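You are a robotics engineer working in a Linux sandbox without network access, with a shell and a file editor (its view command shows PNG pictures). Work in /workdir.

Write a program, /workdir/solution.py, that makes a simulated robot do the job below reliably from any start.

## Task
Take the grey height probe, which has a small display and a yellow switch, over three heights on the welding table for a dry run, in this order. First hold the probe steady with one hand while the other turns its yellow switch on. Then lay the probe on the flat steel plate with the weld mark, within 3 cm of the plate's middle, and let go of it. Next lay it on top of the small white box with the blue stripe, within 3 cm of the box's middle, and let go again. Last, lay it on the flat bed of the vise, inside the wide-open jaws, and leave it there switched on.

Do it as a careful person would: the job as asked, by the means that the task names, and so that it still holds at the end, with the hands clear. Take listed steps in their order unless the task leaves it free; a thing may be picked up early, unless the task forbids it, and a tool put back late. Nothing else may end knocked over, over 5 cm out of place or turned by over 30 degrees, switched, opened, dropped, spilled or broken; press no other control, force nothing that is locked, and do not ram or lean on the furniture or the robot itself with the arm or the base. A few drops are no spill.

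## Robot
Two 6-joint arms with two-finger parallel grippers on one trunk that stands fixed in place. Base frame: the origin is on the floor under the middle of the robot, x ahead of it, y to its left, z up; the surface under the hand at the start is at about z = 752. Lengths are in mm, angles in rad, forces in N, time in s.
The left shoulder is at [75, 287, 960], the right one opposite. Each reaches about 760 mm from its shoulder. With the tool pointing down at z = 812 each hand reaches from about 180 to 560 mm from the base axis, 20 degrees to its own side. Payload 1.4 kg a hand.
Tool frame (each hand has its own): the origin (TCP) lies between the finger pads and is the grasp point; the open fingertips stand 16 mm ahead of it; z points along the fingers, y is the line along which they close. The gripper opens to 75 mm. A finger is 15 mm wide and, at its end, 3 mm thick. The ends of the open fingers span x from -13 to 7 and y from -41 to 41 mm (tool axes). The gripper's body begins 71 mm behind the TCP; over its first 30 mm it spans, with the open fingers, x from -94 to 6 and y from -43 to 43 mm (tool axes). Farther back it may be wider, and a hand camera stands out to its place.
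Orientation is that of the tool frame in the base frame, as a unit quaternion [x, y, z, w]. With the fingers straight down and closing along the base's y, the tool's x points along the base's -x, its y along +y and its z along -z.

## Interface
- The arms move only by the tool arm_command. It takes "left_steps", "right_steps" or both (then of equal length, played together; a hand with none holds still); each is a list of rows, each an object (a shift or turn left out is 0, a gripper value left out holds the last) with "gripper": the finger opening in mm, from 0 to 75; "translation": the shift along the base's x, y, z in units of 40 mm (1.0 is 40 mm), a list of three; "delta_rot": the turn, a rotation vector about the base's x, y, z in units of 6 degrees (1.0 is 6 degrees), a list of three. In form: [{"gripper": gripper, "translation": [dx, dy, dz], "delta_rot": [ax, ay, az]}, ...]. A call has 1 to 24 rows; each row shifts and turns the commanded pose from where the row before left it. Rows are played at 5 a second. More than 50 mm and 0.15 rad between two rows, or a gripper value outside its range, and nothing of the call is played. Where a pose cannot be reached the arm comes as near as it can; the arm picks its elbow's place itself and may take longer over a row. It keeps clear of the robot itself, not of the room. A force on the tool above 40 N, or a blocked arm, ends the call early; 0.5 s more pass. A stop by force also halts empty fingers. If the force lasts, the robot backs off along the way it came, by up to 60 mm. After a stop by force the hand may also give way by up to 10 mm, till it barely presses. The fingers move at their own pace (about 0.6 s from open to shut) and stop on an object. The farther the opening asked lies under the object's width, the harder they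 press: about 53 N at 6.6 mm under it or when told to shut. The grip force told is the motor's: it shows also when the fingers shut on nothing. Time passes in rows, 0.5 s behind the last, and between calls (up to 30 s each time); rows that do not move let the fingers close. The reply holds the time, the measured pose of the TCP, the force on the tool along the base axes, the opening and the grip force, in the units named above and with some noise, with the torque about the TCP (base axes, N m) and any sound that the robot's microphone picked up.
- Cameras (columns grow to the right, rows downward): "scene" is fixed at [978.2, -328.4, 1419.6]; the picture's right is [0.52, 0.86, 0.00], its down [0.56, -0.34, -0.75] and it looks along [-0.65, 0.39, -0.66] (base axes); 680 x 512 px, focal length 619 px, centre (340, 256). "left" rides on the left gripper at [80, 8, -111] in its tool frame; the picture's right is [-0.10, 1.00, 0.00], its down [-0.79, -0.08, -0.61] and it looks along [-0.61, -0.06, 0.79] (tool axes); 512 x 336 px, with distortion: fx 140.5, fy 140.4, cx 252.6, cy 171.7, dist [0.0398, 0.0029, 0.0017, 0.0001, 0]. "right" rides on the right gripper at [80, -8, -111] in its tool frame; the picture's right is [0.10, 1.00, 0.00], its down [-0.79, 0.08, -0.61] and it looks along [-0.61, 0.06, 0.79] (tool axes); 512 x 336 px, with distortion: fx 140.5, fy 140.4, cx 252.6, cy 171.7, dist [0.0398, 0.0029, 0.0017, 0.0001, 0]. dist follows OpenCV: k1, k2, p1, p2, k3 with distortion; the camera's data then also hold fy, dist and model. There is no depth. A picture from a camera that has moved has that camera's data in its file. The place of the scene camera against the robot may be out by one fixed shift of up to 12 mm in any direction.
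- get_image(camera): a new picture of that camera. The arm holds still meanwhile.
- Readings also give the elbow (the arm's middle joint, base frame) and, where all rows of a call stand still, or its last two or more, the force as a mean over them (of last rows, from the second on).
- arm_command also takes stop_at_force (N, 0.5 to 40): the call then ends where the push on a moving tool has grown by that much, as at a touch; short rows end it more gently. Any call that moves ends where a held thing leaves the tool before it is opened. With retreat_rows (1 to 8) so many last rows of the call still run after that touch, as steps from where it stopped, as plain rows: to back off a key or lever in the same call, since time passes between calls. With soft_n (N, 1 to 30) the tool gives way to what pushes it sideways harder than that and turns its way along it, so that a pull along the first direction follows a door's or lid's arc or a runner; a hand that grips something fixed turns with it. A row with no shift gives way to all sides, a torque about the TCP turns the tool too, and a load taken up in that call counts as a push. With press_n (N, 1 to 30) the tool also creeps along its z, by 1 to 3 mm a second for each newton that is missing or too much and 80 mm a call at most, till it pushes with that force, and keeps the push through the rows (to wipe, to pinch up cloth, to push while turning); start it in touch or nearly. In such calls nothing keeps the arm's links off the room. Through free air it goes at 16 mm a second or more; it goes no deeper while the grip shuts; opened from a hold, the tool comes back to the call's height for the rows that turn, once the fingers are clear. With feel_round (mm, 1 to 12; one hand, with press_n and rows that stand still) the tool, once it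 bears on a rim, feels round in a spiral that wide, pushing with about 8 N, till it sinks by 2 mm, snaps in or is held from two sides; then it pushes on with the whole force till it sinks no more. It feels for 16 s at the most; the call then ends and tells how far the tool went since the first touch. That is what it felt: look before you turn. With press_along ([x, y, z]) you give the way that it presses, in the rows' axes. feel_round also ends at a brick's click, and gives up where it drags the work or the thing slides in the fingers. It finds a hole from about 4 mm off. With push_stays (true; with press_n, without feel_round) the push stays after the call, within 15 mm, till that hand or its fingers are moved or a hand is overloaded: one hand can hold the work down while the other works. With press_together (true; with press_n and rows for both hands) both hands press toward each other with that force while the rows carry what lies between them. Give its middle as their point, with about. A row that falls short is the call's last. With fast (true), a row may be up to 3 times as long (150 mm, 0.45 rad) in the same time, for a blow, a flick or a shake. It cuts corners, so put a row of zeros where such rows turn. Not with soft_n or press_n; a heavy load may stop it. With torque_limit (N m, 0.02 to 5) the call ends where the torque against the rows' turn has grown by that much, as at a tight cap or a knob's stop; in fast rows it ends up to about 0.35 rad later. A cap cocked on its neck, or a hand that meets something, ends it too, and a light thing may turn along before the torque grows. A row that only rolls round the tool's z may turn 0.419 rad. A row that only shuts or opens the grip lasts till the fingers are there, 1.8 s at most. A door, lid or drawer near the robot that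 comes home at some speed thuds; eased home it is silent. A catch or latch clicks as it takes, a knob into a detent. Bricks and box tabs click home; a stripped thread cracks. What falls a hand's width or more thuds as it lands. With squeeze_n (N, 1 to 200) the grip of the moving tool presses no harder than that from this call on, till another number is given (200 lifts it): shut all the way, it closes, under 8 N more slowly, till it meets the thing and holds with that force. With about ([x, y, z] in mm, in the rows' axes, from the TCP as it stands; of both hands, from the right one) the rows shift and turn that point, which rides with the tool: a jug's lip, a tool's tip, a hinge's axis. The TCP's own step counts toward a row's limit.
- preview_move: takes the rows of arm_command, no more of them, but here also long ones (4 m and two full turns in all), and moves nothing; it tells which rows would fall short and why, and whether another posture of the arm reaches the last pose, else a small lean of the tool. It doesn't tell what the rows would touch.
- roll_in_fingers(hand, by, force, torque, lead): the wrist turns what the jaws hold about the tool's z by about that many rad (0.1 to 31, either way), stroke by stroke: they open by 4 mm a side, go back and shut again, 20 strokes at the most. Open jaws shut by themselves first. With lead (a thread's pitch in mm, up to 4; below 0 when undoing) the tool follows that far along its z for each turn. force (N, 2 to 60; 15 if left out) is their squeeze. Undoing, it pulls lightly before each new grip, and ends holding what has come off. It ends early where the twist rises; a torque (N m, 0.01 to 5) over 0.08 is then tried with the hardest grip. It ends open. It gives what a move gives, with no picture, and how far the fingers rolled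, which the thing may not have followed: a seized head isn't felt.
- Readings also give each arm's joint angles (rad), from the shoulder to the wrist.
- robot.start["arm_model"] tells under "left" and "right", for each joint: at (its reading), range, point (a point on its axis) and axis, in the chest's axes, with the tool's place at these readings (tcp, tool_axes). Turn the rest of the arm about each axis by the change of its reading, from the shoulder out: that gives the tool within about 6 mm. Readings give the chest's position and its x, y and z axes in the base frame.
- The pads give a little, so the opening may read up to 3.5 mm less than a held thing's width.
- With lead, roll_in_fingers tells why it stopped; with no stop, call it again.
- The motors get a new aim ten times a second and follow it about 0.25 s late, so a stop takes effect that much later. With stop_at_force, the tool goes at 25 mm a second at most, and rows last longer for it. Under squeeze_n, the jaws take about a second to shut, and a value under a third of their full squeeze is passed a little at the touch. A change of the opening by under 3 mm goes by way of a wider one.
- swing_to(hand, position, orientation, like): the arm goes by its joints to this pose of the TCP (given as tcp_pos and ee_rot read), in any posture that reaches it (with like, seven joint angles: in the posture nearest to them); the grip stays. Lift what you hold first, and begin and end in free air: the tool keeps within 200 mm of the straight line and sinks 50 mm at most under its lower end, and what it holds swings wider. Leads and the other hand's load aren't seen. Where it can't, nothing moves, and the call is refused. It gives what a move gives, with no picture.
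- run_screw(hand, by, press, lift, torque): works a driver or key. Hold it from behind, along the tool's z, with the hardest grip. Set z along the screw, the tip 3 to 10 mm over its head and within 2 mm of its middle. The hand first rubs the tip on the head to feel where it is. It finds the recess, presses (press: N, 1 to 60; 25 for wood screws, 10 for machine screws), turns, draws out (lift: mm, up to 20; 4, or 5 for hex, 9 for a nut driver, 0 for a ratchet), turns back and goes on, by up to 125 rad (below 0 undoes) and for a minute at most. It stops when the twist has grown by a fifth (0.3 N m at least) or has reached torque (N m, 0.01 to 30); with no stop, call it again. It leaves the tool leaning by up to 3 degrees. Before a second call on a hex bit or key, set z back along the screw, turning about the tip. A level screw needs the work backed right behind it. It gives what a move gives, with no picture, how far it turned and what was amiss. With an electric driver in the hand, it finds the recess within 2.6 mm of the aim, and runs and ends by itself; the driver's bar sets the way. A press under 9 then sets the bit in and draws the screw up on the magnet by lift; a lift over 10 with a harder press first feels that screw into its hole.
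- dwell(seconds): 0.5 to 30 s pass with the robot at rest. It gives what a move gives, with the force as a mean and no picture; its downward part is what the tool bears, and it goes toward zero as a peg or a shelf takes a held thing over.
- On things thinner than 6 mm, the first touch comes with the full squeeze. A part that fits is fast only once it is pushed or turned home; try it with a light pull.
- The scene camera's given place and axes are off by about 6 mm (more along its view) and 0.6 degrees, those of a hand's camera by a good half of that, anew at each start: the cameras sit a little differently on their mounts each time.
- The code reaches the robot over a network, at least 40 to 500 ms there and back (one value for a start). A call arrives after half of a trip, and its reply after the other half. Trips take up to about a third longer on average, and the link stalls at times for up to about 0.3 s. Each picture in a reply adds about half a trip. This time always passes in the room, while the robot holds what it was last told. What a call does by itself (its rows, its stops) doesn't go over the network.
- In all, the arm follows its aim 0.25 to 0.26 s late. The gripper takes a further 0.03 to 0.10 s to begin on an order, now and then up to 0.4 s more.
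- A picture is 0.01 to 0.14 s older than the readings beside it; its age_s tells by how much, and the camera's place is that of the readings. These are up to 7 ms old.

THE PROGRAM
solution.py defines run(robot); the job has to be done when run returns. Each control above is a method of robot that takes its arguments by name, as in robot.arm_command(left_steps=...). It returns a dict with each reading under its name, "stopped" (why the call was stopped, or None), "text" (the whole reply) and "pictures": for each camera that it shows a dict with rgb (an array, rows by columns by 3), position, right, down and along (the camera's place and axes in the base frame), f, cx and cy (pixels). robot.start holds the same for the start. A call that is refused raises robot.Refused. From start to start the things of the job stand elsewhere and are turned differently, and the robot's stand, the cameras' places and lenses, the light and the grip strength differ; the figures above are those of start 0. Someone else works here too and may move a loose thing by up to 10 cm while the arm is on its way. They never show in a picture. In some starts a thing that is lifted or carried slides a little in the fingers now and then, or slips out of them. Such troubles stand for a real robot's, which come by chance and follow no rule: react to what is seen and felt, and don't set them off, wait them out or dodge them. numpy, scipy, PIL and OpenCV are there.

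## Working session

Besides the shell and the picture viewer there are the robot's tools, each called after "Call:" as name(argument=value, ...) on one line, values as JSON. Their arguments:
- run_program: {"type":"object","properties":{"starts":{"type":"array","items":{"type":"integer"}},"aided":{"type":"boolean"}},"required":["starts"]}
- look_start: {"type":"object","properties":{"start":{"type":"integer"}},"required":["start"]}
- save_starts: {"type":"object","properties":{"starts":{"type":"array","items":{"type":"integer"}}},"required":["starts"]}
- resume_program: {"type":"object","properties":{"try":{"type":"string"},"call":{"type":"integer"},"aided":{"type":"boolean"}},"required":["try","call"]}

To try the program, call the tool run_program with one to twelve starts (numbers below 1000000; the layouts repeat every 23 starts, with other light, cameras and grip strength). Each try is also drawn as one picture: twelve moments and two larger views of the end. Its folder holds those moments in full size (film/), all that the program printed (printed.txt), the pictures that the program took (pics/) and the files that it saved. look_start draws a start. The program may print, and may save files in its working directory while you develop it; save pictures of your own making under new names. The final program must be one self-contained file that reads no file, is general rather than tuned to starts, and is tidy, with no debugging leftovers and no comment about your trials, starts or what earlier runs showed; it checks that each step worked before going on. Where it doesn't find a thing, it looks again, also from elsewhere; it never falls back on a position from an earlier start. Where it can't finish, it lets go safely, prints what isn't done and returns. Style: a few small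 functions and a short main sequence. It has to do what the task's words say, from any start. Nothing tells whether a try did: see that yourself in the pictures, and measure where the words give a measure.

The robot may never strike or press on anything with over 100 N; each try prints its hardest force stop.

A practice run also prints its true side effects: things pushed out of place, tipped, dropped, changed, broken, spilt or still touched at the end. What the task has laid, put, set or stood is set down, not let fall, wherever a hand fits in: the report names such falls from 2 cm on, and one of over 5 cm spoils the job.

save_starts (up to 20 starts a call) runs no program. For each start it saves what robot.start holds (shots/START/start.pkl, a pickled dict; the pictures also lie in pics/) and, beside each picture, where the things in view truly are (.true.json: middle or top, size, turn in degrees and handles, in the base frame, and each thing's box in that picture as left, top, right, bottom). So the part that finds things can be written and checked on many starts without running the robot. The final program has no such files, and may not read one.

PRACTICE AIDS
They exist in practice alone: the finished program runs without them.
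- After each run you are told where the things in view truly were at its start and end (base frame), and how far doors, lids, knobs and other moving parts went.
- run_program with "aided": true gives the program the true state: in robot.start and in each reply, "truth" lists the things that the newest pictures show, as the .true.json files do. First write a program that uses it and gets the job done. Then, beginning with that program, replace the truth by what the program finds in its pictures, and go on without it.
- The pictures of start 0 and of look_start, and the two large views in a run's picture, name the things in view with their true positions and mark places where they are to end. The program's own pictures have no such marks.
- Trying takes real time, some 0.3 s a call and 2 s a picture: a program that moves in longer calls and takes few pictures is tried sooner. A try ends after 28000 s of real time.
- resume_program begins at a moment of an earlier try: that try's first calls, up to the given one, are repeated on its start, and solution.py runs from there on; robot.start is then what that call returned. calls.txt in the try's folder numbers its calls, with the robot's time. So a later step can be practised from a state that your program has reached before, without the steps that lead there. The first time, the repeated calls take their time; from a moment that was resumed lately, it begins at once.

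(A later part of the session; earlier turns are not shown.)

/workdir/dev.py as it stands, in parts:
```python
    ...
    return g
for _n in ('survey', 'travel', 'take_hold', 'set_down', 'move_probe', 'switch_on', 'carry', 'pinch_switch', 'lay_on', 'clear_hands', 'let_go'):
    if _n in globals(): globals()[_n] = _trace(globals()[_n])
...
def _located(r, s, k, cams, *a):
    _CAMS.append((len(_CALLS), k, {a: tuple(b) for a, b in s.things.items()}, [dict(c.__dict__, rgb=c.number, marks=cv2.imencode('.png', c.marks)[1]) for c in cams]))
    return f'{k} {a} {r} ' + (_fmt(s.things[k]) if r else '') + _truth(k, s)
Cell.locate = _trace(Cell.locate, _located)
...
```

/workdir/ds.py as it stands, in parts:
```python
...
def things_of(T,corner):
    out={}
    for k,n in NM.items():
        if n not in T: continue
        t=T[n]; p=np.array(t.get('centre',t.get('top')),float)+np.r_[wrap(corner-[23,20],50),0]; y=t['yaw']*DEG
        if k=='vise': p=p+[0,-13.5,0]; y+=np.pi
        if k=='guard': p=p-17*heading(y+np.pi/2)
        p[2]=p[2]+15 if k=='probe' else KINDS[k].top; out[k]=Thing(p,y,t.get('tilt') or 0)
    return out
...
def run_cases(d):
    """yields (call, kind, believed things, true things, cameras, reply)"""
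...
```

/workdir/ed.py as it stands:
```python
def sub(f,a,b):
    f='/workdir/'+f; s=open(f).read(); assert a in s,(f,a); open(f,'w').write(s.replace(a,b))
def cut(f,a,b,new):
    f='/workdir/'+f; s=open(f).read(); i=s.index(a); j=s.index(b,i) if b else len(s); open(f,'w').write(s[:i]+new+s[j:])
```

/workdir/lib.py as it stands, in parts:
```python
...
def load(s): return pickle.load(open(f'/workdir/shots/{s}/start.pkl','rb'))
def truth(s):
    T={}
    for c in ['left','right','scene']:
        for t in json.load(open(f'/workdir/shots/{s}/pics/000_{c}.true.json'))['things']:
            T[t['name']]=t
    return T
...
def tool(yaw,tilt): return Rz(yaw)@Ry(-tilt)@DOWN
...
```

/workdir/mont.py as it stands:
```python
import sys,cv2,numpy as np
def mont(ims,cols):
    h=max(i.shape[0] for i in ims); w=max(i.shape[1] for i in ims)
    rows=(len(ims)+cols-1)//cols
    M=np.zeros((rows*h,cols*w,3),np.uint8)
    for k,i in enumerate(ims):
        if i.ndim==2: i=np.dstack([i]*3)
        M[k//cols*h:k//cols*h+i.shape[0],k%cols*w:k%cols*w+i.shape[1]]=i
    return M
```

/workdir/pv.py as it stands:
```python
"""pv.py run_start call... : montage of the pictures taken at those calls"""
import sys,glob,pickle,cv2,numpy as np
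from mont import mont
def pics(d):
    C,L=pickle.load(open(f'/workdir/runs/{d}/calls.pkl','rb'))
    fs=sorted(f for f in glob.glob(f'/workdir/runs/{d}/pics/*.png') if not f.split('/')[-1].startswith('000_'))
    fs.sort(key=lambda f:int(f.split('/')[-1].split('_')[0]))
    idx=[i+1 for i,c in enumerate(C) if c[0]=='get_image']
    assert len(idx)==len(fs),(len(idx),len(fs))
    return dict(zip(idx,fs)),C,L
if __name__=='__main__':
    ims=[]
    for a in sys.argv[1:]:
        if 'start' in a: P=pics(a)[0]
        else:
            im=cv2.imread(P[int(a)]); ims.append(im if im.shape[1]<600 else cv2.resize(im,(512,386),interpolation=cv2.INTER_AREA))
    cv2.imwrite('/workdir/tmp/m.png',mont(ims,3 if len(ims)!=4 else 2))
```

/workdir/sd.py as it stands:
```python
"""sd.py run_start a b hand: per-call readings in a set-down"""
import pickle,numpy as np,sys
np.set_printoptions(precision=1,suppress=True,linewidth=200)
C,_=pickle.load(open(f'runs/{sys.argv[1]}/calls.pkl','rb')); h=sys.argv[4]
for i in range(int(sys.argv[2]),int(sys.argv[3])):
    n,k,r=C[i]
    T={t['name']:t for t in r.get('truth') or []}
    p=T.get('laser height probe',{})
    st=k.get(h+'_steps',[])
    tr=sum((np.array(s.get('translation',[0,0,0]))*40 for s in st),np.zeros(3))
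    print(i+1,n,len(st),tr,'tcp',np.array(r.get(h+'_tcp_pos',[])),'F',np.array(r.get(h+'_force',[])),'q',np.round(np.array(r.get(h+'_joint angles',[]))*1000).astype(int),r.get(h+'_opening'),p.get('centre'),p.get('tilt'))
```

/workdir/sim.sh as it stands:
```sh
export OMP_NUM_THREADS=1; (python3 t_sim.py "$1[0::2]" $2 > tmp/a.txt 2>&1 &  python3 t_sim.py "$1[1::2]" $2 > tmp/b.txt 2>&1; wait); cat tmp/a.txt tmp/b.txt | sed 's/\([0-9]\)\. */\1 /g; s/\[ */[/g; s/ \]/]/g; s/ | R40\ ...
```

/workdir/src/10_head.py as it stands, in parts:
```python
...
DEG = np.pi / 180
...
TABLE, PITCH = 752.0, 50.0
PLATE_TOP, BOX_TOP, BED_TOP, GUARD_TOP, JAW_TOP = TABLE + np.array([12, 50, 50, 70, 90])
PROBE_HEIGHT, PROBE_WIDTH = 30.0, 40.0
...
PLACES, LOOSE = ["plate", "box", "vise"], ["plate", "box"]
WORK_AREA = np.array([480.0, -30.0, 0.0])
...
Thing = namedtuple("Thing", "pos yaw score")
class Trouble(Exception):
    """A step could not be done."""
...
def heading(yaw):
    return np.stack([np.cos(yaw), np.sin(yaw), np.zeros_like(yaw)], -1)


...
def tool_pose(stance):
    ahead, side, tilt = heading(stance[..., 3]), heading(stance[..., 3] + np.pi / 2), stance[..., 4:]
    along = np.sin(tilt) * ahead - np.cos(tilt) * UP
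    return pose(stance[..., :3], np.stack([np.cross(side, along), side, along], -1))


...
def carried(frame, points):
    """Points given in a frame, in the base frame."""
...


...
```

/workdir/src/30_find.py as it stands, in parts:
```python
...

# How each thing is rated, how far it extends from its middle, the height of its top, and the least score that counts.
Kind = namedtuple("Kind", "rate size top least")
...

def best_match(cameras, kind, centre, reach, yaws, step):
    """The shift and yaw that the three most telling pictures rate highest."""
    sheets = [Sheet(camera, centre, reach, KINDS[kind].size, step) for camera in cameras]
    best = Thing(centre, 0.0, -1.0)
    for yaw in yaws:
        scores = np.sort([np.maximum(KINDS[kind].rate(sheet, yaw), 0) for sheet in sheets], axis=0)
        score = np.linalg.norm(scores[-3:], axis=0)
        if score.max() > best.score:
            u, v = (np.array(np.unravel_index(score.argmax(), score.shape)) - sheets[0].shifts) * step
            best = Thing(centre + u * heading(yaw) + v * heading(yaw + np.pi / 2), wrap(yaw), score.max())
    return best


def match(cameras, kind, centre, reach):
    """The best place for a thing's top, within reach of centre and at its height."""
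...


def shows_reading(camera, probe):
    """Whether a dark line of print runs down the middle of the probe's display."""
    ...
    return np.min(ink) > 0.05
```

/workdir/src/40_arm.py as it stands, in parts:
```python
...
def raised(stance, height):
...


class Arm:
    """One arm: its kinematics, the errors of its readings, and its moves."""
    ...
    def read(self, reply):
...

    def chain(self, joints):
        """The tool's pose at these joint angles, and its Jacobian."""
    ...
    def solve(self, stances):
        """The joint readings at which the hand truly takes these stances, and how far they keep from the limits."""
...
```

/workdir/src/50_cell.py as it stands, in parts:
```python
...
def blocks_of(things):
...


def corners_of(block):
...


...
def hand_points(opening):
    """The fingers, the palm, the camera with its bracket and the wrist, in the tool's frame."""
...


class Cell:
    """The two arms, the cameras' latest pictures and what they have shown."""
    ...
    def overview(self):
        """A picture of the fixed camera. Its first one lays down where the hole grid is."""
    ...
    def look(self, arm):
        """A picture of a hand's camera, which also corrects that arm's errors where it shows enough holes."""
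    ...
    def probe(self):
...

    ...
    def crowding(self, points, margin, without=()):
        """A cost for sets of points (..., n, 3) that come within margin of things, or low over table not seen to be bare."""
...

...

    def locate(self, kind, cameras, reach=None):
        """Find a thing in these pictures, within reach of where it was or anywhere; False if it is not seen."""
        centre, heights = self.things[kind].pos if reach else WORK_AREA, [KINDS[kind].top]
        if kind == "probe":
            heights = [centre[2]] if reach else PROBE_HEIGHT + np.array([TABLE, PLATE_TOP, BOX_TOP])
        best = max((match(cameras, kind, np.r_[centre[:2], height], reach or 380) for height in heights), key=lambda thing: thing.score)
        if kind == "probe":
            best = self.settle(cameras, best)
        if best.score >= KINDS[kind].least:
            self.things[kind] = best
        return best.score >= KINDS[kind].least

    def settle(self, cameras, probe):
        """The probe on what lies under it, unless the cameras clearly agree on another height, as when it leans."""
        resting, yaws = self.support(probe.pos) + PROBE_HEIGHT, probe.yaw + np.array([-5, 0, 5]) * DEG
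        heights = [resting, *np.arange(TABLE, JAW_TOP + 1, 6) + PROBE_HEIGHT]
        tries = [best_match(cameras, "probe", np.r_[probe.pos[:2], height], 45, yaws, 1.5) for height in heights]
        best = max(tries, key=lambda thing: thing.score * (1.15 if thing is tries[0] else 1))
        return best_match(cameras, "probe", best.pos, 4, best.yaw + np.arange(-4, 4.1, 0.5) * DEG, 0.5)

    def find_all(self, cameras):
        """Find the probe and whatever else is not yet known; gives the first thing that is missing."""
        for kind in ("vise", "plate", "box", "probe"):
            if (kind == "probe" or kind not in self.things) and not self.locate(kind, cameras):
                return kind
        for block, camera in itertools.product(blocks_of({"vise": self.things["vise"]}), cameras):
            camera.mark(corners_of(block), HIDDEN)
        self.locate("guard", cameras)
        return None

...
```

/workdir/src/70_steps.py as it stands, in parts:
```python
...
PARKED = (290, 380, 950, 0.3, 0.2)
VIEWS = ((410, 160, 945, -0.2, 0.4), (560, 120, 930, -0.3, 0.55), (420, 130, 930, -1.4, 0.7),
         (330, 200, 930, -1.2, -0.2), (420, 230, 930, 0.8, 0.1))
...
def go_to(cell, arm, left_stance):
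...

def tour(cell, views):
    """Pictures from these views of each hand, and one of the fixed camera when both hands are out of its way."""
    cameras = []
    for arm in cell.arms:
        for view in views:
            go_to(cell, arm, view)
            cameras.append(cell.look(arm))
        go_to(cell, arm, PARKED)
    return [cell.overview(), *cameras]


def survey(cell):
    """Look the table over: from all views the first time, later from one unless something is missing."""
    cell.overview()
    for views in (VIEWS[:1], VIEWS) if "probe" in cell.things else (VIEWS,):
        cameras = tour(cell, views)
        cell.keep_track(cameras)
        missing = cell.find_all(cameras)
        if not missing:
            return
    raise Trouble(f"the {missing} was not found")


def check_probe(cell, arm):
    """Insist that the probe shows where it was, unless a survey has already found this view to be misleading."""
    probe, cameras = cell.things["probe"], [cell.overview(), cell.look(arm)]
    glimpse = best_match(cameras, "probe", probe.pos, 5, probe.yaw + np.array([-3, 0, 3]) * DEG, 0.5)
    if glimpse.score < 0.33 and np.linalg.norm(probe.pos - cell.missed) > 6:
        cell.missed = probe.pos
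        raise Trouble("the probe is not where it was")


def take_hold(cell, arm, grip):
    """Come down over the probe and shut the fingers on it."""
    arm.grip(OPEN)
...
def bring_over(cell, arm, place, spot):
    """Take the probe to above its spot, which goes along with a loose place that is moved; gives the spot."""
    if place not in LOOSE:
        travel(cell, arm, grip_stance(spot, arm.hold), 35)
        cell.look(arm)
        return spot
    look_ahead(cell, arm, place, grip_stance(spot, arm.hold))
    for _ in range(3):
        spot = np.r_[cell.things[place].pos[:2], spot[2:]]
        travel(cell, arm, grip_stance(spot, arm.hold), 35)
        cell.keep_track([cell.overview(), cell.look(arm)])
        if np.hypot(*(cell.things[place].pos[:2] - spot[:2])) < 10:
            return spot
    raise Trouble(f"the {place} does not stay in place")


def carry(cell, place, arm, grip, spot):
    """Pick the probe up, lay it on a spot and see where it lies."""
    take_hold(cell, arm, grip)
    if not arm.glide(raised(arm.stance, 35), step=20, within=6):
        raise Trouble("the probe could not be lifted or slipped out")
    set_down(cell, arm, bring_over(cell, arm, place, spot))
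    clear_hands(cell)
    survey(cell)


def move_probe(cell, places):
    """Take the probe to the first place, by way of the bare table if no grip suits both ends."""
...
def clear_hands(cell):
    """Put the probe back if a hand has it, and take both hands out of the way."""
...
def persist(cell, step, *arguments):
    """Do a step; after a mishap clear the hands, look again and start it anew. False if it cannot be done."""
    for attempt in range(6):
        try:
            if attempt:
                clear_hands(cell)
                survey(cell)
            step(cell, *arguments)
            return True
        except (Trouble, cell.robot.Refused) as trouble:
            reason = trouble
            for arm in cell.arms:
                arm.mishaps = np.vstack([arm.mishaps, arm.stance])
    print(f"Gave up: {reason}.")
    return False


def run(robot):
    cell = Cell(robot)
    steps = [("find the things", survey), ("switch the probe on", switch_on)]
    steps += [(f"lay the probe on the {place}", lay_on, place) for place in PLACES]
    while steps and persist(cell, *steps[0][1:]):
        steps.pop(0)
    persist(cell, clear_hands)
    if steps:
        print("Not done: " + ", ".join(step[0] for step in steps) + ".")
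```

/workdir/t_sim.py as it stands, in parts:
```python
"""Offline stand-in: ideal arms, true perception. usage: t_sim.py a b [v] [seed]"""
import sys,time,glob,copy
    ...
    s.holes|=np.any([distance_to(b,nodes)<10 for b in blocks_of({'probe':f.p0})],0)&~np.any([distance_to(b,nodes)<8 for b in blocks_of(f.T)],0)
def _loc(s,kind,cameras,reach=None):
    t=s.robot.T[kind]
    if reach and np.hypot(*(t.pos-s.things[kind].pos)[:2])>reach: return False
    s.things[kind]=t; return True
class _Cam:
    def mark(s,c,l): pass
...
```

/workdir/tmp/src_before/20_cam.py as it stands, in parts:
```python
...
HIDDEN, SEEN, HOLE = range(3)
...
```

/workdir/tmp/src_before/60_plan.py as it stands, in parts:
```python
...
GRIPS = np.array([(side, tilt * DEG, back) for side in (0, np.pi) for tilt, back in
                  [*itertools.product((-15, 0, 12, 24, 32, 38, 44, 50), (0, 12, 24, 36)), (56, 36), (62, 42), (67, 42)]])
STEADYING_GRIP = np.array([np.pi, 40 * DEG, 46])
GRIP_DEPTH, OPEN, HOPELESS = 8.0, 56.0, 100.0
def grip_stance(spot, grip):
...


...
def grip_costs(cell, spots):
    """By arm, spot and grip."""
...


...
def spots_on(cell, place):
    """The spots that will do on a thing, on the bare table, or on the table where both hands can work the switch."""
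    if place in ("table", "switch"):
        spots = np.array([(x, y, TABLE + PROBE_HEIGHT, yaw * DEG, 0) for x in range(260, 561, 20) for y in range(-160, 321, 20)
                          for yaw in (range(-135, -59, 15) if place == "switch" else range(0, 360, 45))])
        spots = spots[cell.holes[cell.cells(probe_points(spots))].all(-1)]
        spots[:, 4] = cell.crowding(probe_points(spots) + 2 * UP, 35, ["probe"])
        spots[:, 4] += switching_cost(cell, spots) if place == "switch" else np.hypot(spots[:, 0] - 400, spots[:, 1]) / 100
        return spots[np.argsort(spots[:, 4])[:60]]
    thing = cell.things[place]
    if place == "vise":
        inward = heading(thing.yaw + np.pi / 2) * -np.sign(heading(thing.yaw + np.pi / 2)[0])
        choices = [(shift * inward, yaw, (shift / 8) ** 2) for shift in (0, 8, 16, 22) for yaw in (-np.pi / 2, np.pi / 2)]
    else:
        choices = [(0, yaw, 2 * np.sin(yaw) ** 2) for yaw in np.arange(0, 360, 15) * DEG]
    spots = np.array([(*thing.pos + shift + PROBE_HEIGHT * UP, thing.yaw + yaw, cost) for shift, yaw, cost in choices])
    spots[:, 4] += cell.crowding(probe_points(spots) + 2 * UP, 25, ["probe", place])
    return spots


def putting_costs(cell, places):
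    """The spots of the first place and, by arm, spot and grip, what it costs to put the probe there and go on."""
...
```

```bash
cd /workdir && sed -n 1,200p runs/016_start33/trace.txt | cut -c1-170 | sed -n 18,75p; python3 sd.py 016_start33 80 90 right
```

```text
  #24 move_probe  ['switch', 'plate', 'box', 'vise']
    #24 carry  switch left [ 0. 50.  0.] [ 320.    40.   782.  -120.   751.7]
      #24 take_hold  left [ 0. 50.  0.]
        #25 grip left (56.0,) -> 56.0
        #25 travel  left [689.5 125.5 774.    0.   50. ] 60
          #25 route [290.  380.  950.   17.2  11.5][489.8 252.8 834.    8.6  30.7][689.5 125.5 834.    0.   50. ]
        #29 learn left True [1.1 3.6 3.1] [0.4 1.1 0.3] mount [ 1.6  0.3 -0.5]
        #29 glimpse [691.5 123.5 782. ] 0d s=0.77
        #35 glide left [689.5 125.5 774.    0.   50. ] True miss [-0.8 -0.4 -0.1] [-0.1  0.  -0. ]
        #36 grip left (0,) -> 39.7
      #39 glide left [689.5 125.5 809.    0.   50. ] True miss [ 3.7 -1.7  2.4] [ 0.  -0.9  0. ]
      #39 travel  left [ 320.   40.  774. -120.   50.] 35
        #39 route [689.5 125.5 809.    0.   50. ][434.8 204.  809.  -60.   50. ][ 320.   40.  809. -120.   50.]
      #45 set_down  left [ 320.    40.   782.  -120.   751.7]
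        #46 glide left [ 320.   40.  802. -120.   50.] True miss [-0.3 -1.5  1.4] [-0.4 -0.2 -0.2]
        #57 let_go left
          #58 grip left (56.0,) -> 55.7
          #62 glide left [ 320.   40.  818. -120.   50.] True miss [ 2.  -0.1  0.4] [ 0.1 -0.3  0.1]
      #62 clear_hands 
        #62 let_go left 56.0
          #63 grip left (56.0,) -> 55.7
          #67 glide left [ 320.   40.  868. -120.   50.] True miss [-0.7  0.7  0.3] [ 0.1  0.4 -0.1]
        #67 travel  left [290.  380.  950.   17.2  11.5]
          #67 route [ 320.   40.  868. -120.   50.][305.  210.  868.  -51.4  30.7][290.  380.  950.   17.2  11.5]
      #69 survey 
        #72 learn left True [ 1.2 -0.  -0.2] [0.1 0.3 0.2] mount [ 1.5  0.2 -0.5]
        #75 learn right True [-0.5 -1.2  0.2] [-0.1 -0.  -0.3] mount [-0.8 -5.   1.7]
        #77 locate plate (130,) True [449.2 -48.8 764. ] -166d s=1.44 TRUE [450.1 -48.8 758. ] 13.0 tilt 0 sw 0.0
        #77 locate box (130,) True [ 458.5 -253.8  802. ] -3d s=1.36 TRUE [ 459.1 -253.8  777. ] -3.0 tilt 0 sw 0.0
        #77 locate probe () True [322.2  38.6 782. ] -120d s=1.32 TRUE [323.1  37.2 767. ] -120.0 tilt 0 sw 0.0
        #77 locate guard () True [ 568.4 -221.8  822. ] 84d s=1.01 TRUE [ 586.1 -224.8  787. ] -96.0 tilt 0 sw 0.0
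  #77 take_hold  right [180.  40.  46.]
    #78 grip right (56.0,) -> 55.9
    #78 travel  right [299.2  -1.2 774.   60.   40. ] 60
      #78 route [ 290.  -380.   950.   -17.2   11.5][ 294.6 -190.6  864.    21.4   25.7][299.2  -1.2 864.   60.   40. ]
    #82 learn right True [ 0.9 -1.3 -1. ] [-0.4  0.   0.1] mount [-1.  -5.1  1.3]
    #82 glimpse [323.2  37.4 782. ] -120d s=0.77
    #91 glide right [299.2  -1.2 774.   60.   40. ] True miss [-0.7 -0.7  1. ] [-0.1  0.1  0.1]
    #92 grip right (0,) -> 0.0
    TROUBLE the grip missed the probe
  TROUBLE the grip missed the probe
#92 clear_hands 
  #92 let_go right 25
    #93 grip right (25,) -> 25.1
    #97 glide right [299.2  -1.2 824.   60.   40. ] True miss [-0.6 -0.3 -2.1] [ 0.2 -0.1  0.1]
  #97 travel  right [ 290.  -380.   950.   -17.2   11.5]
    #97 route [299.2  -1.2 854.   60.   40. ][ 294.6 -190.6  854.    21.4   25.7][ 290.  -380.   950.   -17.2   11.5]
#99 survey 
  #102 learn left True [ 0.8  0.2 -0. ] [-0.   0.2 -0. ] mount [ 1.5  0.2 -0.5]
  #105 learn right True [-0.2 -0.4  0.2] [ 0.   0.  -0.1] mount [-1.  -5.1  1.3]
  #107 locate plate (130,) True [449.2 -48.8 764. ] 13d s=1.44 TRUE [450.1 -48.8 758. ] 13.0 tilt 0 sw 0.0
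  #107 locate box (130,) True [ 458.5 -254.3  802. ] -3d s=1.37 TRUE [ 459.1 -253.8  777. ] -3.0 tilt 0 sw 0.0
  #107 locate probe () True [362.8  96.  782. ] -119d s=1.25 TRUE [364.1  94.2 767. ] -119.0 tilt 0 sw 0.0
  #107 locate guard () True [ 568.7 -219.3  822. ] 84d s=1.02 TRUE [ 586.1 -224.8  787. ] -96.0 tilt 0 sw 0.0
#107 switch_on 
  #107 move_probe  ['switch', 'plate', 'box', 'vise']
    #107 carry  switch left [0. 0. 0.] [ 520.   140.   782.  -105.   751.7]
      #107 take_hold  left [0. 0. 0.]
81 get_image 0 [0. 0. 0.] tcp [] F [] q [] None [322.0, 43.0, 767.0] 0
82 get_image 0 [0. 0. 0.] tcp [] F [] q [] None [322.0, 43.0, 767.0] 0
83 arm_command 1 [-0.2  5.4 -8.6] tcp [301.1   6.2 861.5] F [-0.8 -0.9  2.6] q [ 874  166    0 2267    9 1463 -147] 55.9 [322.0, 43.0, 767.0] 0
84 arm_command 1 [ -2.3  -3.  -19.4] tcp [300.1   5.3 842.5] F [1.8 0.4 2.7] q [ 874  211    0 2304  -72 1463 -147] 55.9 [322.0, 43.0, 767.0] 0
85 arm_command 1 [ -1.5  -1.8 -13.6] tcp [298.    3.5 829. ] F [-0.5 -1.4  2.7] q [ 878  246    0 2323 -112 1468 -145] 55.9 [352.0, 86.0, 767.0] 0
86 arm_command 1 [  1.1   0.2 -12.5] tcp [299.4   3.  815.4] F [-0.3  0.2  0.4] q [ 874  290    0 2344 -182 1466 -145] 55.9 [363.0, 100.0, 767.0] 0
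87 arm_command 1 [ -0.2   0.7 -11.5] tcp [299.    4.9 804.6] F [0.4 0.2 2.3] q [ 880  326    0 2351 -229 1471 -145] 55.9 [363.0, 100.0, 767.0] 0
88 arm_command 1 [ -0.3  -1.5 -14.6] tcp [296.9   2.3 788.3] F [ 0.5 -0.2  2.8] q [ 880  375    0 2379 -300 1471 -145] 55.9 [363.0, 100.0, 767.0] 0
89 arm_command 1 [  2.6   2.2 -10.5] tcp [295.6   1.5 774. ] F [-2.2 -3.5  1. ] q [ 881  428    0 2377 -337 1471 -143] 55.9 [363.0, 100.0, 767.0] 0
90 arm_command 1 [3.4 2.5 4. ] tcp [299.4   3.9 776.4] F [-1.4 -1.2  0.3] q [ 878  428    0 2374 -347 1473 -145] 55.9 [363.0, 100.0, 767.0] 0
```

```bash
free -m; cat /sys/fs/cgroup/memory.events /sys/fs/cgroup/memory.max /sys/fs/cgroup/memory.peak 2>&1 | head; cd /workdir; for d in runs/016_start4[1-5] runs/016_start3[13]; do echo $d $(stat -c %y $d/solution.py $d/trace.txt | cut -c12-19); done
```

```text
               total        used        free      shared  buff/cache   available
Mem:            3984         301        3526          13         379        3682
Swap:              0           0           0
cat: /sys/fs/cgroup/memory.events: No such file or directory
cat: /sys/fs/cgroup/memory.max: No such file or directory
cat: /sys/fs/cgroup/memory.peak: No such file or directory
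runs/016_start41 07:28:34 07:53:58
runs/016_start42 07:28:34 07:52:18
runs/016_start43 07:29:16 07:54:00
runs/016_start44 07:29:20 07:55:45
runs/016_start45 07:29:20 07:47:53
runs/016_start31 07:28:34 07:50:35
runs/016_start33 07:29:18 07:56:36
```

```bash
cd /workdir && cat > replay.py <<'EOF'
"""replay a run's calls through the present source up to call N; leaves `cell`"""
exec(open('/workdir/ds.py').read())
import json
from pv import pics
class Stop(BaseException): pass
class Replay:
    class Refused(Exception): pass
    def __init__(s,d,upto):
        s.P,s.C,s.L=pics(d); s.start=load(int(d.split('start')[1])); s.i=0; s.upto=upto
    def __getattr__(s,n):
        def call(**k):
            if s.i>=s.upto: raise Stop
            name,_,r=s.C[s.i]; s.i+=1; assert name==n,(s.i,name,n)
            if n=='get_image':
                f=s.P[s.i]; r=dict(r,pictures={k['camera']:dict(rgb=cv2.imread(f)[...,::-1],**json.load(open(f[:-3]+'json')))})
            return r
        return call
EOF
OMP_NUM_THREADS=1 python3 - <<'EOF'
exec(open('/workdir/replay.py').read())
r=Replay('016_start45',24); cell=Cell(r); cell.overview(); cams=tour(cell,VIEWS)
cell.things={a:Thing(*b) for a,b in r.L[4][2].items()}
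print(cell.things)
np.set_printoptions(precision=3)
for a in cell.arms: print(a.error, a.base)
np.set_printoptions(precision=1)
g=grip_costs(cell,cell.probe()[None])[:,0]
st=grip_stance(cell.probe(),GRIPS)
for k in np.argsort(g[0])[:1].tolist()+[i for i in range(len(GRIPS)) if GRIPS[i,0]==0 and GRIPS[i,1]>.6]:
    print(GRIPS[k]/[DEG,DEG,1],g[:,k],[ (round(float(a.solve(st[k])[1]),2),round(float(a.solve(raised(st[k],50))[1]),2)) for a in cell.arms],cell.crowding(carried(tool_pose(st[k]),hand_points(56)),15,['probe']))
spots,costs=putting_costs(cell,['switch','plate','box','vise']); print(spots[:3],costs.min(1)[0])
pickle.dump((cell.things,cell.holes,cell.corner,[a.error for a in cell.arms]),open('tmp/s45.pkl','wb'))
EOF
```

```text
{'vise': Thing(pos=array([ 641.01, -155.01,  802.  ]), yaw=np.float64(1.5620696805349255), score=np.float64(1.1845985600854454)), 'plate': Thing(pos=array([353.42, -86.9 , 764.  ]), yaw=np.float64(-2.792526803190927), score=np.float64(1.4789152281884586)), 'box': Thing(pos=array([ 391.93, -269.46,  802.  ]), yaw=np.float64(-2.2078415037728267), score=np.float64(1.5380647106975054)), 'probe': Thing(pos=array([701.,  34., 782.]), yaw=np.float64(0.0), score=np.float64(1.1775428662609513)), 'guard': Thing(pos=array([ 551.75, -370.89,  822.  ]), yaw=np.float64(-1.6493361431346412), score=np.float64(1.0728619427513342))}
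[  0.012  -0.     -0.004  -0.099   0.02   -0.006 -28.028  -3.111   0.159  -1.26   -0.039  -0.575  -0.001] [ 59.86  300.088 919.2  ]
[ 0.014  0.013  0.001  0.04   0.051  0.     6.453  2.036 -1.986  2.992 -4.775 -5.003 -0.003] [  59.74  -299.912  919.2  ]
[ 0. 56. 36.] [ 121.8 1116.6] [(0.19, 0.17), (0.04, -0.01)] 110.71974090854374
[ 0. 38.  0.] [1005.6 1005.6] [(-1.0, -1.0), (-1.0, -1.0)] 4.37168018434027
[ 0. 38. 12.] [1006. 1006.] [(-1.0, -1.0), (-1.0, -1.0)] 4.37168018434027
[ 0. 38. 24.] [1007. 1007.] [(-1.0, -1.0), (-1.0, -1.0)] 4.37168018434027
[ 0. 38. 36.] [1008.8 1008.8] [(-1.0, -1.0), (-1.0, -1.0)] 4.37168018434027
[ 0. 44.  0.] [1005.5 1005.5] [(-1.0, -1.0), (-1.0, -1.0)] 3.903788220178109
[ 0. 44. 12.] [1005.9 1005.9] [(-1.0, -1.0), (-1.0, -1.0)] 3.903788220178109
[ 0. 44. 24.] [1007. 1007.] [(-1.0, -1.0), (-1.0, -1.0)] 3.903788220178109
[ 0. 44. 36.] [1008.8 1008.8] [(-1.0, -1.0), (-1.0, -1.0)] 3.903788220178109
[ 0. 50.  0.] [1005.4 1005.4] [(-1.0, -1.0), (-1.0, -1.0)] 3.323071197928696
[ 0. 50. 12.] [1005.8 1005.8] [(-1.0, -1.0), (-1.0, -1.0)] 3.323071197928696
[ 0. 50. 24.] [1006.9 1006.9] [(-1.0, -1.0), (-1.0, -1.0)] 3.323071197928696
[ 0. 50. 36.] [1008.7 1008.7] [(-1.0, -1.0), (-1.0, -1.0)] 3.323071197928696
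[ 0. 56. 36.] [ 121.8 1116.6] [(0.19, 0.17), (0.04, -0.01)] 110.71974090854374
[ 0. 62. 42.] [148.3 148.3] [(0.47, 0.48), (0.38, 0.38)] 140.62737423935405
[ 0. 67. 42.] [187.3 187.3] [(0.58, 0.6), (0.5, 0.52)] 179.0835903220732
[[360.  120.  782.   -1.8  13.1]
 [360.  120.  782.   -1.6  13.1]
 [360.  140.  782.   -1.8  13.1]] [  19.9   20.2   21.3   23.1   17.1   17.4   18.5   20.3   18.1   18.5   19.6   21.4   18.8   19.2   19.9   21.7   18.7   19.    20.1   21.9   18.7   19.1   20.2   22.    18.7   19.    20.1   21.9
   18.6   18.9   20.    21.8  129.7  161.4  200.4   19.9   20.2   21.3   23.1   17.1   17.4   18.5   20.3   18.1   18.5   19.6   21.4   18.8   19.2   20.2   22.    19.    19.4   20.5   22.3   19.
   19.4   20.5   22.3   19.    19.4   20.4   22.2   18.9   19.3   20.6   23.   134.3 1161.4 1200.4]
```

```bash
cd /workdir && dmesg 2>/dev/null | tail -3; cat > tmp/g.py <<'EOF'
exec(open('ds.py').read())
from multiprocessing import Pool
def one(d):
    for call,kind,bel,true,cs,rep in run_cases(d):
        if kind!='guard': continue
        v=bel['vise']; c=np.r_[(v.pos-215*heading(v.yaw))[:2],GUARD_TOP]; t=v.pos+[-90,-214.5,0]; out=[]
        groups=[cs] if len(cs)==3 else [[cs[0],cs[1+k],cs[6+k]] for k in range(5)]+[cs]
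        for g in groups:
            r=match(g,'guard',c,160); out.append(f'{np.hypot(*(r.pos-t)[:2]):.0f}/{r.score:.2f}')
        return d+' '+' '.join(out)
with Pool(2) as p:
    for r in p.map(one,[d[5:] for d in sorted(glob.glob('runs/01[56]_start*'))],1): print(r)
EOF
OMP_NUM_THREADS=1 python3 tmp/g.py
```

```text
015_start26 2/0.71
015_start27 4/1.39
015_start28 1/1.28
015_start29 4/1.23
015_start31 7/1.04
015_start32 4/0.99
015_start33 3/1.03
015_start34 5/0.86
015_start35 2/0.94
015_start36 2/1.01
015_start39 2/1.36
015_start40 115/0.68
016_start31 8/1.04 8/1.29 11/1.20 8/0.97 8/1.24 8/1.47
016_start33 4/1.01 6/1.36 4/1.01 6/0.94 1/0.93 6/1.36
016_start41 1/0.67 6/1.06 2/0.98 89/0.63 5/0.88 3/1.45
016_start42 1/1.02 1/1.29 1/1.06 3/1.00 6/1.11 5/1.30
016_start43 8/0.96 8/1.22 9/0.82 9/0.84 9/0.84 8/1.22
016_start44 95/0.65 94/0.79 130/0.64 28/0.55 7/0.70 8/0.85
016_start45 4/0.89 3/0.97 3/0.86 3/0.98 2/0.94 2/1.07
```

```bash
cd /workdir && python3 - <<'EOF'
from ed import *
cut('src/50_cell.py','    def locate(','    def settle(','''    def locate(self, kind, cameras, centre=WORK_AREA, reach=380):
        """Find a thing in these pictures, within reach of centre; False if it is not seen."""
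        found = max((match(cameras, kind, np.r_[centre[:2], top], reach) for top in KINDS[kind].tops), key=lambda thing: thing.score)
        if kind == "probe":
            found = self.settle(cameras, found)
        if found.score >= KINDS[kind].least:
            self.things[kind] = found
        return found.score >= KINDS[kind].least

''')
cut('src/50_cell.py','    def find_all(',None,'''    def find_guard(self, cameras):
        """Look for a spatter guard about the vise's screw, where the vise itself does not hide it."""
        vise = self.things["vise"]
        for block, camera in itertools.product(blocks_of({"vise": vise}), cameras):
            camera.mark(corners_of(block), HIDDEN)
        self.locate("guard", cameras, vise.pos - 215 * heading(vise.yaw), 160)

    def keep_track(self, cameras):
        """Follow the plate and the box where someone has clearly moved them; gives those that were seen."""
        before = dict(self.things)
        seen = [kind for kind in LOOSE if self.locate(kind, cameras, before[kind].pos, 130)]
        self.things.update({kind: before[kind] for kind in seen if np.linalg.norm(self.things[kind].pos - before[kind].pos) < 16})
        return seen


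''')
cut('src/30_find.py','# How each thing is rated','\n\ndef best_match','''# How each thing is rated, how far it extends from its middle, the heights its top can have, and the least score that counts.
Kind = namedtuple("Kind", "rate size tops least")
KINDS = {"probe": Kind(rate_probe, 70, PROBE_HEIGHT + np.array([TABLE, PLATE_TOP, BOX_TOP]), 0.65),
         "plate": Kind(rate_plate, 90, [PLATE_TOP], 0.78), "box": Kind(rate_box, 66, [BOX_TOP], 0.7),
         "vise": Kind(rate_vise, 218, [BED_TOP], 0.55), "guard": Kind(rate_guard, 92, [GUARD_TOP], 0.6)}
''')
cut('src/70_steps.py','def tour','def check_probe','''def tour(cell, views):
    """For each view, the pictures of both hands and one of the fixed camera with the hands out of its way."""
    pictures = []
    for arm in cell.arms:
        for view in views:
            go_to(cell, arm, view)
            pictures.append(cell.look(arm))
        go_to(cell, arm, PARKED)
    scene = cell.overview()
    return [[scene, *pictures[k::len(views)]] for k in range(len(views))]


def find_things(cell):
    """Look the table over from all views, which also shows the errors of both arms."""
    cell.overview()
    groups = tour(cell, VIEWS)
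    for kind in (*PLACES, "probe"):
        if not any(cell.locate(kind, cameras) for cameras in groups):
            raise Trouble(f"the {kind} was not found")
    cell.find_guard(list(dict.fromkeys(itertools.chain(*groups))))


def take_stock(cell):
    """Clear the hands and see where the loose things lie now, from further views as long as the probe is missing."""
    clear_hands(cell)
    for view in VIEWS:
        cameras = tour(cell, [view])[0]
        cell.keep_track(cameras)
        if cell.locate("probe", cameras, cell.probe(), 45) or cell.locate("probe", cameras):
            return
    raise Trouble("the probe was not found")


''')
sub('src/70_steps.py','''    clear_hands(cell)
    survey(cell)


def move_probe''','''    take_stock(cell)


def move_probe''')
sub('src/70_steps.py','''    clear_hands(cell)
    camera = cell.overview()
    lit = cell.locate("probe", [camera], 35) and shows_reading(camera, cell.things["probe"])
    if not lit and not any("click" in sound for sound in cell.left.sounds):
''','''    take_stock(cell)
    if not shows_reading(cell.overview(), cell.things["probe"]) and not any("click" in sound for sound in cell.left.sounds):
''')
sub('src/70_steps.py','''            if attempt:
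                clear_hands(cell)
                survey(cell)
''','''            if attempt and "probe" in cell.things:
                take_stock(cell)
''')
sub('src/70_steps.py','("find the things", survey)','("find the things", find_things)')
sub('src/70_steps.py','unless a survey has already found this view to be misleading','unless such a miss has already proved to be a false alarm')
sub('src/70_steps.py','''spot[:2])) < 10:''','''spot[:2])) < 1:''')
sub('src/60_plan.py','''                  [*itertools.product((-15, 0, 12, 24, 32, 38, 44, 50), (0, 12, 24, 36)), (56, 36), (62, 42), (67, 42)]])''',
'''                  [*itertools.product((-15, 0, 12, 24, 32, 38, 44, 50), (0, 12, 24, 36)),
                   *itertools.product((50, 56, 62, 67), (42, 52, 62))]])''')
sub('src/60_plan.py','for shift in (0, 8, 16, 22)','for shift in (0, 8, 16, 22, 28)')
sub('dev.py',"'survey', ","'find_things', 'take_stock', ")
sub('dev.py',"return f'{k} {a} {r} '","return f'{k} ({a[1] if a else \"\"}) {r} '")
sub('ds.py',"else KINDS[k].top;","else KINDS[k].tops[0];")
sub('t_sim.py','''def _loc(s,kind,cameras,reach=None):
    t=s.robot.T[kind]
    if reach and np.hypot(*(t.pos-s.things[kind].pos)[:2])>reach: return False''','''def _loc(s,kind,cameras,centre=None,reach=None):
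    t=s.robot.T[kind]
    if reach and np.hypot(*(t.pos[:2]-centre[:2]))>reach: return False''')
EOF
cat t_plan.py | head -40
```

```text
import sys,time,glob
from lib import load,truth
exec(''.join(open(f).read() for f in sorted(glob.glob('/workdir/src/[0-9]*.py'))))
np.set_printoptions(precision=0,suppress=True,linewidth=200)
class RB: pass
NM={'probe':'laser height probe','plate':'weld test plate','box':'nozzle box','vise':'vise bed','guard':'clear spatter guard'}
def world(s):
    r=RB(); r.start=load(s); c=Cell(r); c.corner=np.array([23,20.]); T={}
    for k in range(s%23,100,23): T={**truth(k),**T}
    for k,n in NM.items():
        if n not in T: continue
        t=T[n]; p=np.array(t.get('centre',t.get('top'))); y=t['yaw']*DEG
        if k=='vise': p=p+[0,-13.5,0]; y+=np.pi
        if k=='guard': p=p-17*heading(y+np.pi/2)
        p[2]=KINDS[k].top; c.things[k]=Thing(p,y,1)
    if 'guard' not in c.things: c.things['guard']=Thing(c.things['vise'].pos+[-90,-213,20],-96*DEG,1)
    cam=Camera(r.start['pictures']['scene']); f=fit_grid(cam,spot_holes(cam,WORK_AREA,600),cam.pos,c.corner,2*DEG,24)
    cam.move(f[0]-np.r_[np.round(f[0][:2]/50)*50,0,0,0,0],cam.pos); sp=spot_holes(cam,WORK_AREA,600); sp=sp[np.hypot(*wrap(sp[:,:2]-c.corner,PITCH).T)<3.5]; xs,n=np.unique(np.round((sp[:,0]-23)/50)*50+23,return_counts=True); front=xs[n>2].min()
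    nodes=np.dstack([(np.dstack(np.indices(c.holes.shape))-20)*PITCH+c.corner,0*c.holes])
    c.holes=(nodes[...,0]>=front-1)&~np.any([distance_to(b,nodes)<8 for b in blocks_of(c.things)],0)
    if 'pendant stop button' in T:
        b=np.array(T['pendant stop button']['centre']); c.holes&=distance_to((np.r_[b[:2]+[-10,130],850],-52*DEG,150,110),nodes)>8
    return c,front
if __name__=='__main__':
  for s in range(int(sys.argv[1]),int(sys.argv[2])):
    c,front=world(s); places=['switch','plate','box','vise']; o=f'{s} f{front:.0f} probe{c.things["probe"].pos[:2]}'; t=time.time()
    for k in range(4):
        spots,costs=putting_costs(c,places[k:])
        total=grip_costs(c,spot_of(c.things['probe'])[None])[:,0]+costs.min(1,initial=np.inf)
        h,g=np.unravel_index(total.argmin(),total.shape); spot=spots[costs[h,:,g].argmin()]; arm=c.arms[h]
        o+=f' | {"LR"[h]} {GRIPS[g]/[DEG,DEG,1]} c{total.min():.0f} -> {spot[:2]} {wrap(spot[3])/DEG:.0f}'
        arm.stance=grip_stance(spot_of(c.things['probe']),GRIPS[g]); ld=carried(np.linalg.inv(tool_pose(arm.stance)),probe_points(spot_of(c.things['probe'])))
        try: R=route(c,arm,grip_stance(spot,GRIPS[g]),25,40,ld); o+=f' z{R[1,2]-22-752:.0f}'+(' in' if np.hypot(*(R[0]-arm.stance)[:2])>1 else '')
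        except Trouble: o+=' NOWAY'
        c.things['probe']=Thing(spot[:3],spot[3],0)
    print(o,f'{time.time()-t:.0f}s',flush=True)
```

```bash
cd /workdir && python3 - <<'EOF'
from ed import *
sub('t_plan.py',"p[2]=KINDS[k].top;","p[2]=KINDS[k].tops[0];")
sub('t_plan.py',"    return c,front\n","""    import os; d=np.array([float(os.environ.get('DX',0)),float(os.environ.get('DY',0)),0]); c.corner=c.corner+d[:2]; c.things={k:t._replace(pos=t.pos+d) for k,t in c.things.items()}
    return c,front
""")
EOF
DX=34 DY=-10 bash sim.sh 'range(23)' '' 220; DX=-32 DY=10 bash sim.sh 'range(23)' '' 220
```

```text
0 L50/36 z35>[480 -160]-90 K R0/0 z50>[397 53]-31 | R0/0 z85>[375 -157]-84 | R50/24 z85>[679 -98]-180 | room4 203c 267s cpu14
2 L24/0 z35>[420 140]-105 K L0/0 z47>[296 -0]32 | R0/0 z85>[295 -194]116 | R24/12 z85>[526 -14]180 | room3 199c 250s cpu15
4 L50/0 z35>[420 200]-90 K L0/0 z47>[352 -10]-93 | R1/0 z85>[411 -194]-153 | R32/0 z85>[584 -64]180 | room3 199c 244s cpu14
6 L24/0 z35>[460 180]-90 K L0/0 z47>[355 4]-53 | R0/0 z85>[389 -302]158 | R24/0 z85>[579 -181]180 | room3 200c 248s cpu16
8 L50/0 z35>[320 40]-120 K R0/0 z80>[459 -22]-49 | R0/0 z85>[381 -167]-84 | L50/24 z85>[626 35]-0 | room4 202c 257s cpu15
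10 L50/24 z35>[360 -160]-90 K R0/0 z47>[483 -53]-47 | R0/0 z85>[492 -258]132 | L62/42 z100>[684 -15]180 | room4 206c 274s cpu16
12 L50/42 z125>[500 -140]-90 K R0/0 z80>[370 -28]174 | R0/0 z85>[345 -184]135 | R50/24 z85>[671 -24]180 | room4 203c 267s cpu15
14 L24/0 z35>[360 -40]-135 K L0/0 z47>[364 102]156 | R0/0 z85>[355 -188]63 | R50/24 z85>[629 -25]-0 | room4 202c 258s cpu14
16 L0/0 z35>[460 200]-105 K L0/0 z47>[298 -69]147 | R0/0 z85>[409 -224]120 | R32/12 z100>[590 -65]180 | room3 201c 252s cpu16
18 L50/0 z35>[460 180]-90 K L0/0 z47>[326 176]-92 | R24/0 z85>[431 -242]104 | L50/24 z100>[651 35]180 | room3 205c 263s cpu15
20 L50/24 z35>[400 180]-75 K L24/0 z47>[465 -29]19 | R12/0 z85>[494 -232]-58 | R50/24 z100>[679 -63]-0 | room3 202c 262s cpu16
Gave up: no hand can take the probe to the switch.
Not done: switch the probe on, lay the probe on the plate, lay the probe on the box, lay the probe on the vise.
22 !no hand can take the probe to the switch !no hand can take the probe to the switch !no hand can take the probe to the switch !no hand can take the probe to the switch !no hand can take the probe to the switch !no han
1 L50/42 z35>[420 160]-75 K L0/0 z47>[321 6]14 | R0/0 z85>[459 -230]-53 | R50/24 z85>[683 -65]-0 | room4 201c 257s cpu16
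3 L24/0 z35>[440 -80]-75 K L24/0 z47>[414 104]-17 | L50/0 z85>[406 -227]-35 | R50/24 z85>[637 -14]-0 | room3 199c 260s cpu16
5 L12/0 z35>[440 220]-105 K L0/0 z47>[302 72]11 | R0/0 z85>[276 -203]-79 | R32/12 z85>[560 -14]180 | room3 202c 257s cpu14
7 L0/0 z35>[400 60]-60 K L0/0 z47>[321 -62]33 | R0/0 z85>[430 -274]54 | R50/24 z85>[629 -54]-0 | room4 197c 246s cpu15
9 L12/0 z35>[380 240]-105 K L0/0 z47>[385 60]-39 | R0/0 z85>[440 -114]149 | L50/24 z100>[629 30]180 | room4 204c 259s cpu14
11 L50/0 z35>[420 -40]-75 K R0/0 z47>[400 -233]-79 | R0/0 z85>[551 -236]-98 | R50/24 z85>[679 -166]-180 | room4 198c 250s cpu15
13 L50/0 z35>[480 120]-90 K L0/0 z47>[346 27]-110 | R0/0 z85>[431 -189]148 | L67/42 z85>[678 -15]-180 | room4 202c 263s cpu14
15 L50/0 z35>[400 200]-90 K L0/0 z47>[414 30]14 | R24/0 z85>[567 -138]2 | R67/52 z85>[757 -14]-0 | room3 201c 264s cpu15
17 L50/0 z35>[440 -60]-75 K R0/0 z47>[382 -205]146 | R0/0 z85>[470 -426]122 | R50/24 z100>[679 -206]180 | room4 199c 248s cpu15
19 L44/12 z35>[420 -60]-120 K L0/0 z47>[404 112]85 | R24/0 z85>[403 -258]-22 | L67/42 z85>[671 20]0 | room3 205c 266s cpu14
21 L50/0 z35>[400 -40]-75 K R0/0 z47>[297 -270]-164 | R0/0 z85>[455 -364]114 | R32/0 z100>[629 -234]180 | room3 199c 241s cpu15
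0 L50/36 z35>[480 80]-105 K L0/0 z47>[331 73]-1 | R0/0 z85>[309 -137]96 | R50/24 z85>[613 -78]-0 | room4 203c 264s cpu14
2 L0/12 z35>[380 220]-105 K L0/0 z47>[230 20]107 | R50/0 z85>[229 -174]101 | R24/0 z85>[460 6]-0 | room3 201c 256s cpu15
4 L24/0 z35>[400 240]-90 K L0/0 z47>[286 10]-93 | R1/0 z85>[345 -174]-153 | R24/0 z85>[518 -44]180 | room3 196c 241s cpu14
6 L12/0 z35>[400 200]-90 K L0/0 z47>[289 24]-53 | R0/0 z85>[323 -282]158 | R12/0 z85>[513 -161]-180 | room3 197c 236s cpu15
8 L50/0 z35>[440 200]-90 K L0/0 z47>[393 -2]-4 | R0/0 z85>[315 -147]96 | L24/12 z85>[552 55]-180 | room3 202c 262s cpu14
10 L38/12 z35>[440 140]-105 K L0/0 z47>[417 -33]43 | R0/0 z85>[426 -238]-3 | R50/24 z100>[626 6]0 | room4 202c 261s cpu15
12 L50/0 z35>[480 140]-90 K L0/0 z47>[304 -8]-6 | R0/0 z85>[279 -164]105 | L50/24 z85>[613 -4]-180 | room4 198c 255s cpu14
14 L0/12 z35>[440 40]-105 K L0/0 z47>[298 122]-24 | R0/0 z85>[289 -168]-132 | L50/24 z85>[563 -6]-0 | room4 202c 254s cpu14
16 L0/0 z35>[440 200]-90 K L50/0 z47>[232 -49]-93 | R0/0 z152>[343 -204]120 | R24/0 z100>[524 -45]180 | room2 200c 248s cpu16
18 L12/12 z35>[460 180]-90 K L0/0 z47>[260 196]-77 | R24/0 z85>[365 -222]-121 | R50/24 z85>[585 56]180 | room3 202c 255s cpu14
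20 L50/0 z35>[420 180]-90 K L0/0 z47>[399 -9]19 | R0/0 z85>[428 -212]-58 | R50/24 z100>[613 -43]-0 | room4 199c 253s cpu16
22 L50/12 z35>[460 80]-90 K L0/0 z47>[324 -73]20 | R1/0 z85>[365 -258]53 | R32/0 z85>[613 -142]-0 | room3 197c 247s cpu15
1 L50/0 z35>[400 -40]-120 K R0/0 z47>[255 26]-121 | R0/0 z85>[393 -210]127 | R50/24 z85>[617 -45]180 | room4 203c 257s cpu15
3 L0/0 z35>[460 60]-105 K L0/0 z47>[348 124]-17 | R0/0 z85>[340 -207]130 | L50/24 z85>[571 5]-180 | room4 201c 257s cpu15
5 L0/0 z35>[360 -20]-105 K R0/0 z47>[236 92]-109 | L50/36 z85>[210 -183]-109 | L67/42 z115>[486 5]-0 | room4 202c 258s cpu14
7 L0/0 z35>[460 80]-120 K L0/0 z47>[255 -42]-87 | R0/0 z85>[364 -254]-126 | R32/0 z85>[563 -34]180 | room3 198c 244s cpu14
9 L0/0 z35>[340 280]-105 K L0/0 z47>[319 80]-9 | R0/0 z85>[374 -94]-1 | L32/0 z100>[563 50]0 | room3 201c 258s cpu14
11 L24/0 z35>[380 -20]-135 K R0/0 z47>[334 -213]-79 | R0/0 z85>[485 -216]-98 | R32/0 z85>[613 -146]-180 | room3 197c 249s cpu16
13 L50/0 z35>[400 220]-90 K L0/0 z47>[280 47]-110 | R0/0 z85>[365 -169]148 | L50/24 z85>[620 5]-180 | room4 198c 250s cpu14
15 L12/12 z35>[400 240]-90 K L0/0 z47>[348 50]14 | R12/0 z85>[501 -118]2 | L67/42 z85>[705 6]0 | room3 199c 265s cpu16
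17 L24/0 z35>[380 0]-120 K R0/0 z47>[316 -185]146 | R0/0 z85>[404 -406]152 | R24/12 z100>[605 -186]-180 | room3 197c 243s cpu16
19 L44/12 z35>[340 -60]-120 K L0/0 z47>[338 132]-50 | R0/0 z85>[337 -238]68 | L50/24 z85>[613 40]180 | room4 205c 264s cpu14
21 L12/0 z35>[340 20]-120 K R0/0 z47>[231 -250]-104 | R0/0 z152>[389 -344]114 | R24/0 z100>[563 -214]180 | room2 199c 241s cpu16
```

```bash
cd /workdir && OMP_NUM_THREADS=1 python3 - <<'EOF'
exec(open('ds.py').read())
class R: start=load(0)
a=Arm(R,'left'); print(a.limits,a.points,a.tool[:3,3])
for tilt in (44,50,53,56):
  for depth in (8,4):
    pts=carried(tool_pose(np.array([0,0,782-depth,0,tilt*DEG])),hand_points(56))
    out=[]
    for x in range(620,700,4):
        q,room=a.solve(np.array([x,27,782-depth,0,tilt*DEG]))
        if room>-1: out.append(f'{x}:{q[2]:.2f}')
    print(tilt,depth,'clear',(pts[:,2].min()-752).round(1),hand_points(56)[pts[:,2].argmin()],' '.join(out))
# probe starts
for s in range(23):
    T=truth(s); p=T['laser height probe']['centre']; print(s,p[:2],round(float(np.hypot(p[0]-36-60,p[1]-300))),end=' | ')
EOF
```

```text
[[-2.58  3.02]
 [-1.54  2.06]
 [ 0.03  3.05]
 [-1.54  1.54]
 [ 0.03  3.11]
 [-2.06  2.06]] [[ 60.  300.  -40.9]
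 [ 75.3 287.1   0. ]
 [106.6 260.9 260.8]
 [296.5 101.7 307.8]
 [327.9  75.4 234.7]
 [298.3 100.3 198.6]] [256.5  99.   66.8]
44 8 clear 5.6 [ 7. 31. 16.] 620:0.97 624:0.93 628:0.89 632:0.85 636:0.81 640:0.76 644:0.70 648:0.64 652:0.56 656:0.46 660:0.27
44 4 clear 9.6 [ 7. 31. 16.] 620:0.97 624:0.93 628:0.89 632:0.85 636:0.80 640:0.75 644:0.70 648:0.63 652:0.56 656:0.46 660:0.25
50 8 clear 6.4 [ 7. 31. 16.] 620:1.16 624:1.13 628:1.10 632:1.06 636:1.03 640:0.99 644:0.96 648:0.92 652:0.88 656:0.83 660:0.79 664:0.73 668:0.67 672:0.61 676:0.52 680:0.40
50 4 clear 10.4 [ 7. 31. 16.] 620:1.16 624:1.13 628:1.10 632:1.06 636:1.03 640:0.99 644:0.96 648:0.92 652:0.88 656:0.83 660:0.78 664:0.73 668:0.67 672:0.60 676:0.52 680:0.40
53 8 clear 6.8 [ 7. 31. 16.] 620:1.23 624:1.20 628:1.18 632:1.15 636:1.11 640:1.08 644:1.05 648:1.02 652:0.98 656:0.94 660:0.90 664:0.86 668:0.81 672:0.76 676:0.71 680:0.65 684:0.57 688:0.48 692:0.29
53 4 clear 10.8 [ 7. 31. 16.] 620:1.23 624:1.20 628:1.18 632:1.15 636:1.11 640:1.08 644:1.05 648:1.02 652:0.98 656:0.94 660:0.90 664:0.86 668:0.81 672:0.76 676:0.71 680:0.65 684:0.57 688:0.48 692:0.29
56 8 clear -0.5 [  98.  -20. -105.] 620:1.30 624:1.27 628:1.24 632:1.22 636:1.19 640:1.16 644:1.13 648:1.10 652:1.06 656:1.03 660:1.00 664:0.96 668:0.92 672:0.88 676:0.83 680:0.79 684:0.73 688:0.67 692:0.60 696:0.52
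56 4 clear 3.5 [  98.  -20. -105.] 620:1.30 624:1.27 628:1.24 632:1.22 636:1.19 640:1.16 644:1.13 648:1.10 652:1.07 656:1.03 660:1.00 664:0.96 668:0.92 672:0.88 676:0.83 680:0.79 684:0.73 688:0.67 692:0.61 696:0.52
0 [642.0, 39.0] 605 | 1 [679.0, 80.0] 623 | 2 [542.0, 196.0] 458 | 3 [486.0, 226.0] 397 | 4 [615.0, 135.0] 545 | 5 [470.0, 141.0] 406 | 6 [504.0, 49.0] 479 | 7 [438.0, 216.0] 352 | 8 [680.0, 229.0] 588 | 9 [506.0, 221.0] 418 | 10 [691.0, 129.0] 619 | 11 [589.0, 99.0] 532 | 12 [724.0, 162.0] 643 | 13 [637.0, 131.0] 567 | 14 [546.0, 186.0] 464 | 15 [601.0, 183.0] 518 | 16 [382.0, 87.0] 357 | 17 [516.0, -39.0] 540 | 18 [607.0, 276.0] 512 | 19 [569.0, 151.0] 496 | 20 [698.0, 180.0] 614 | 21 [486.0, -20.0] 504 | 22 [704.0, 37.0] 662 | 
```

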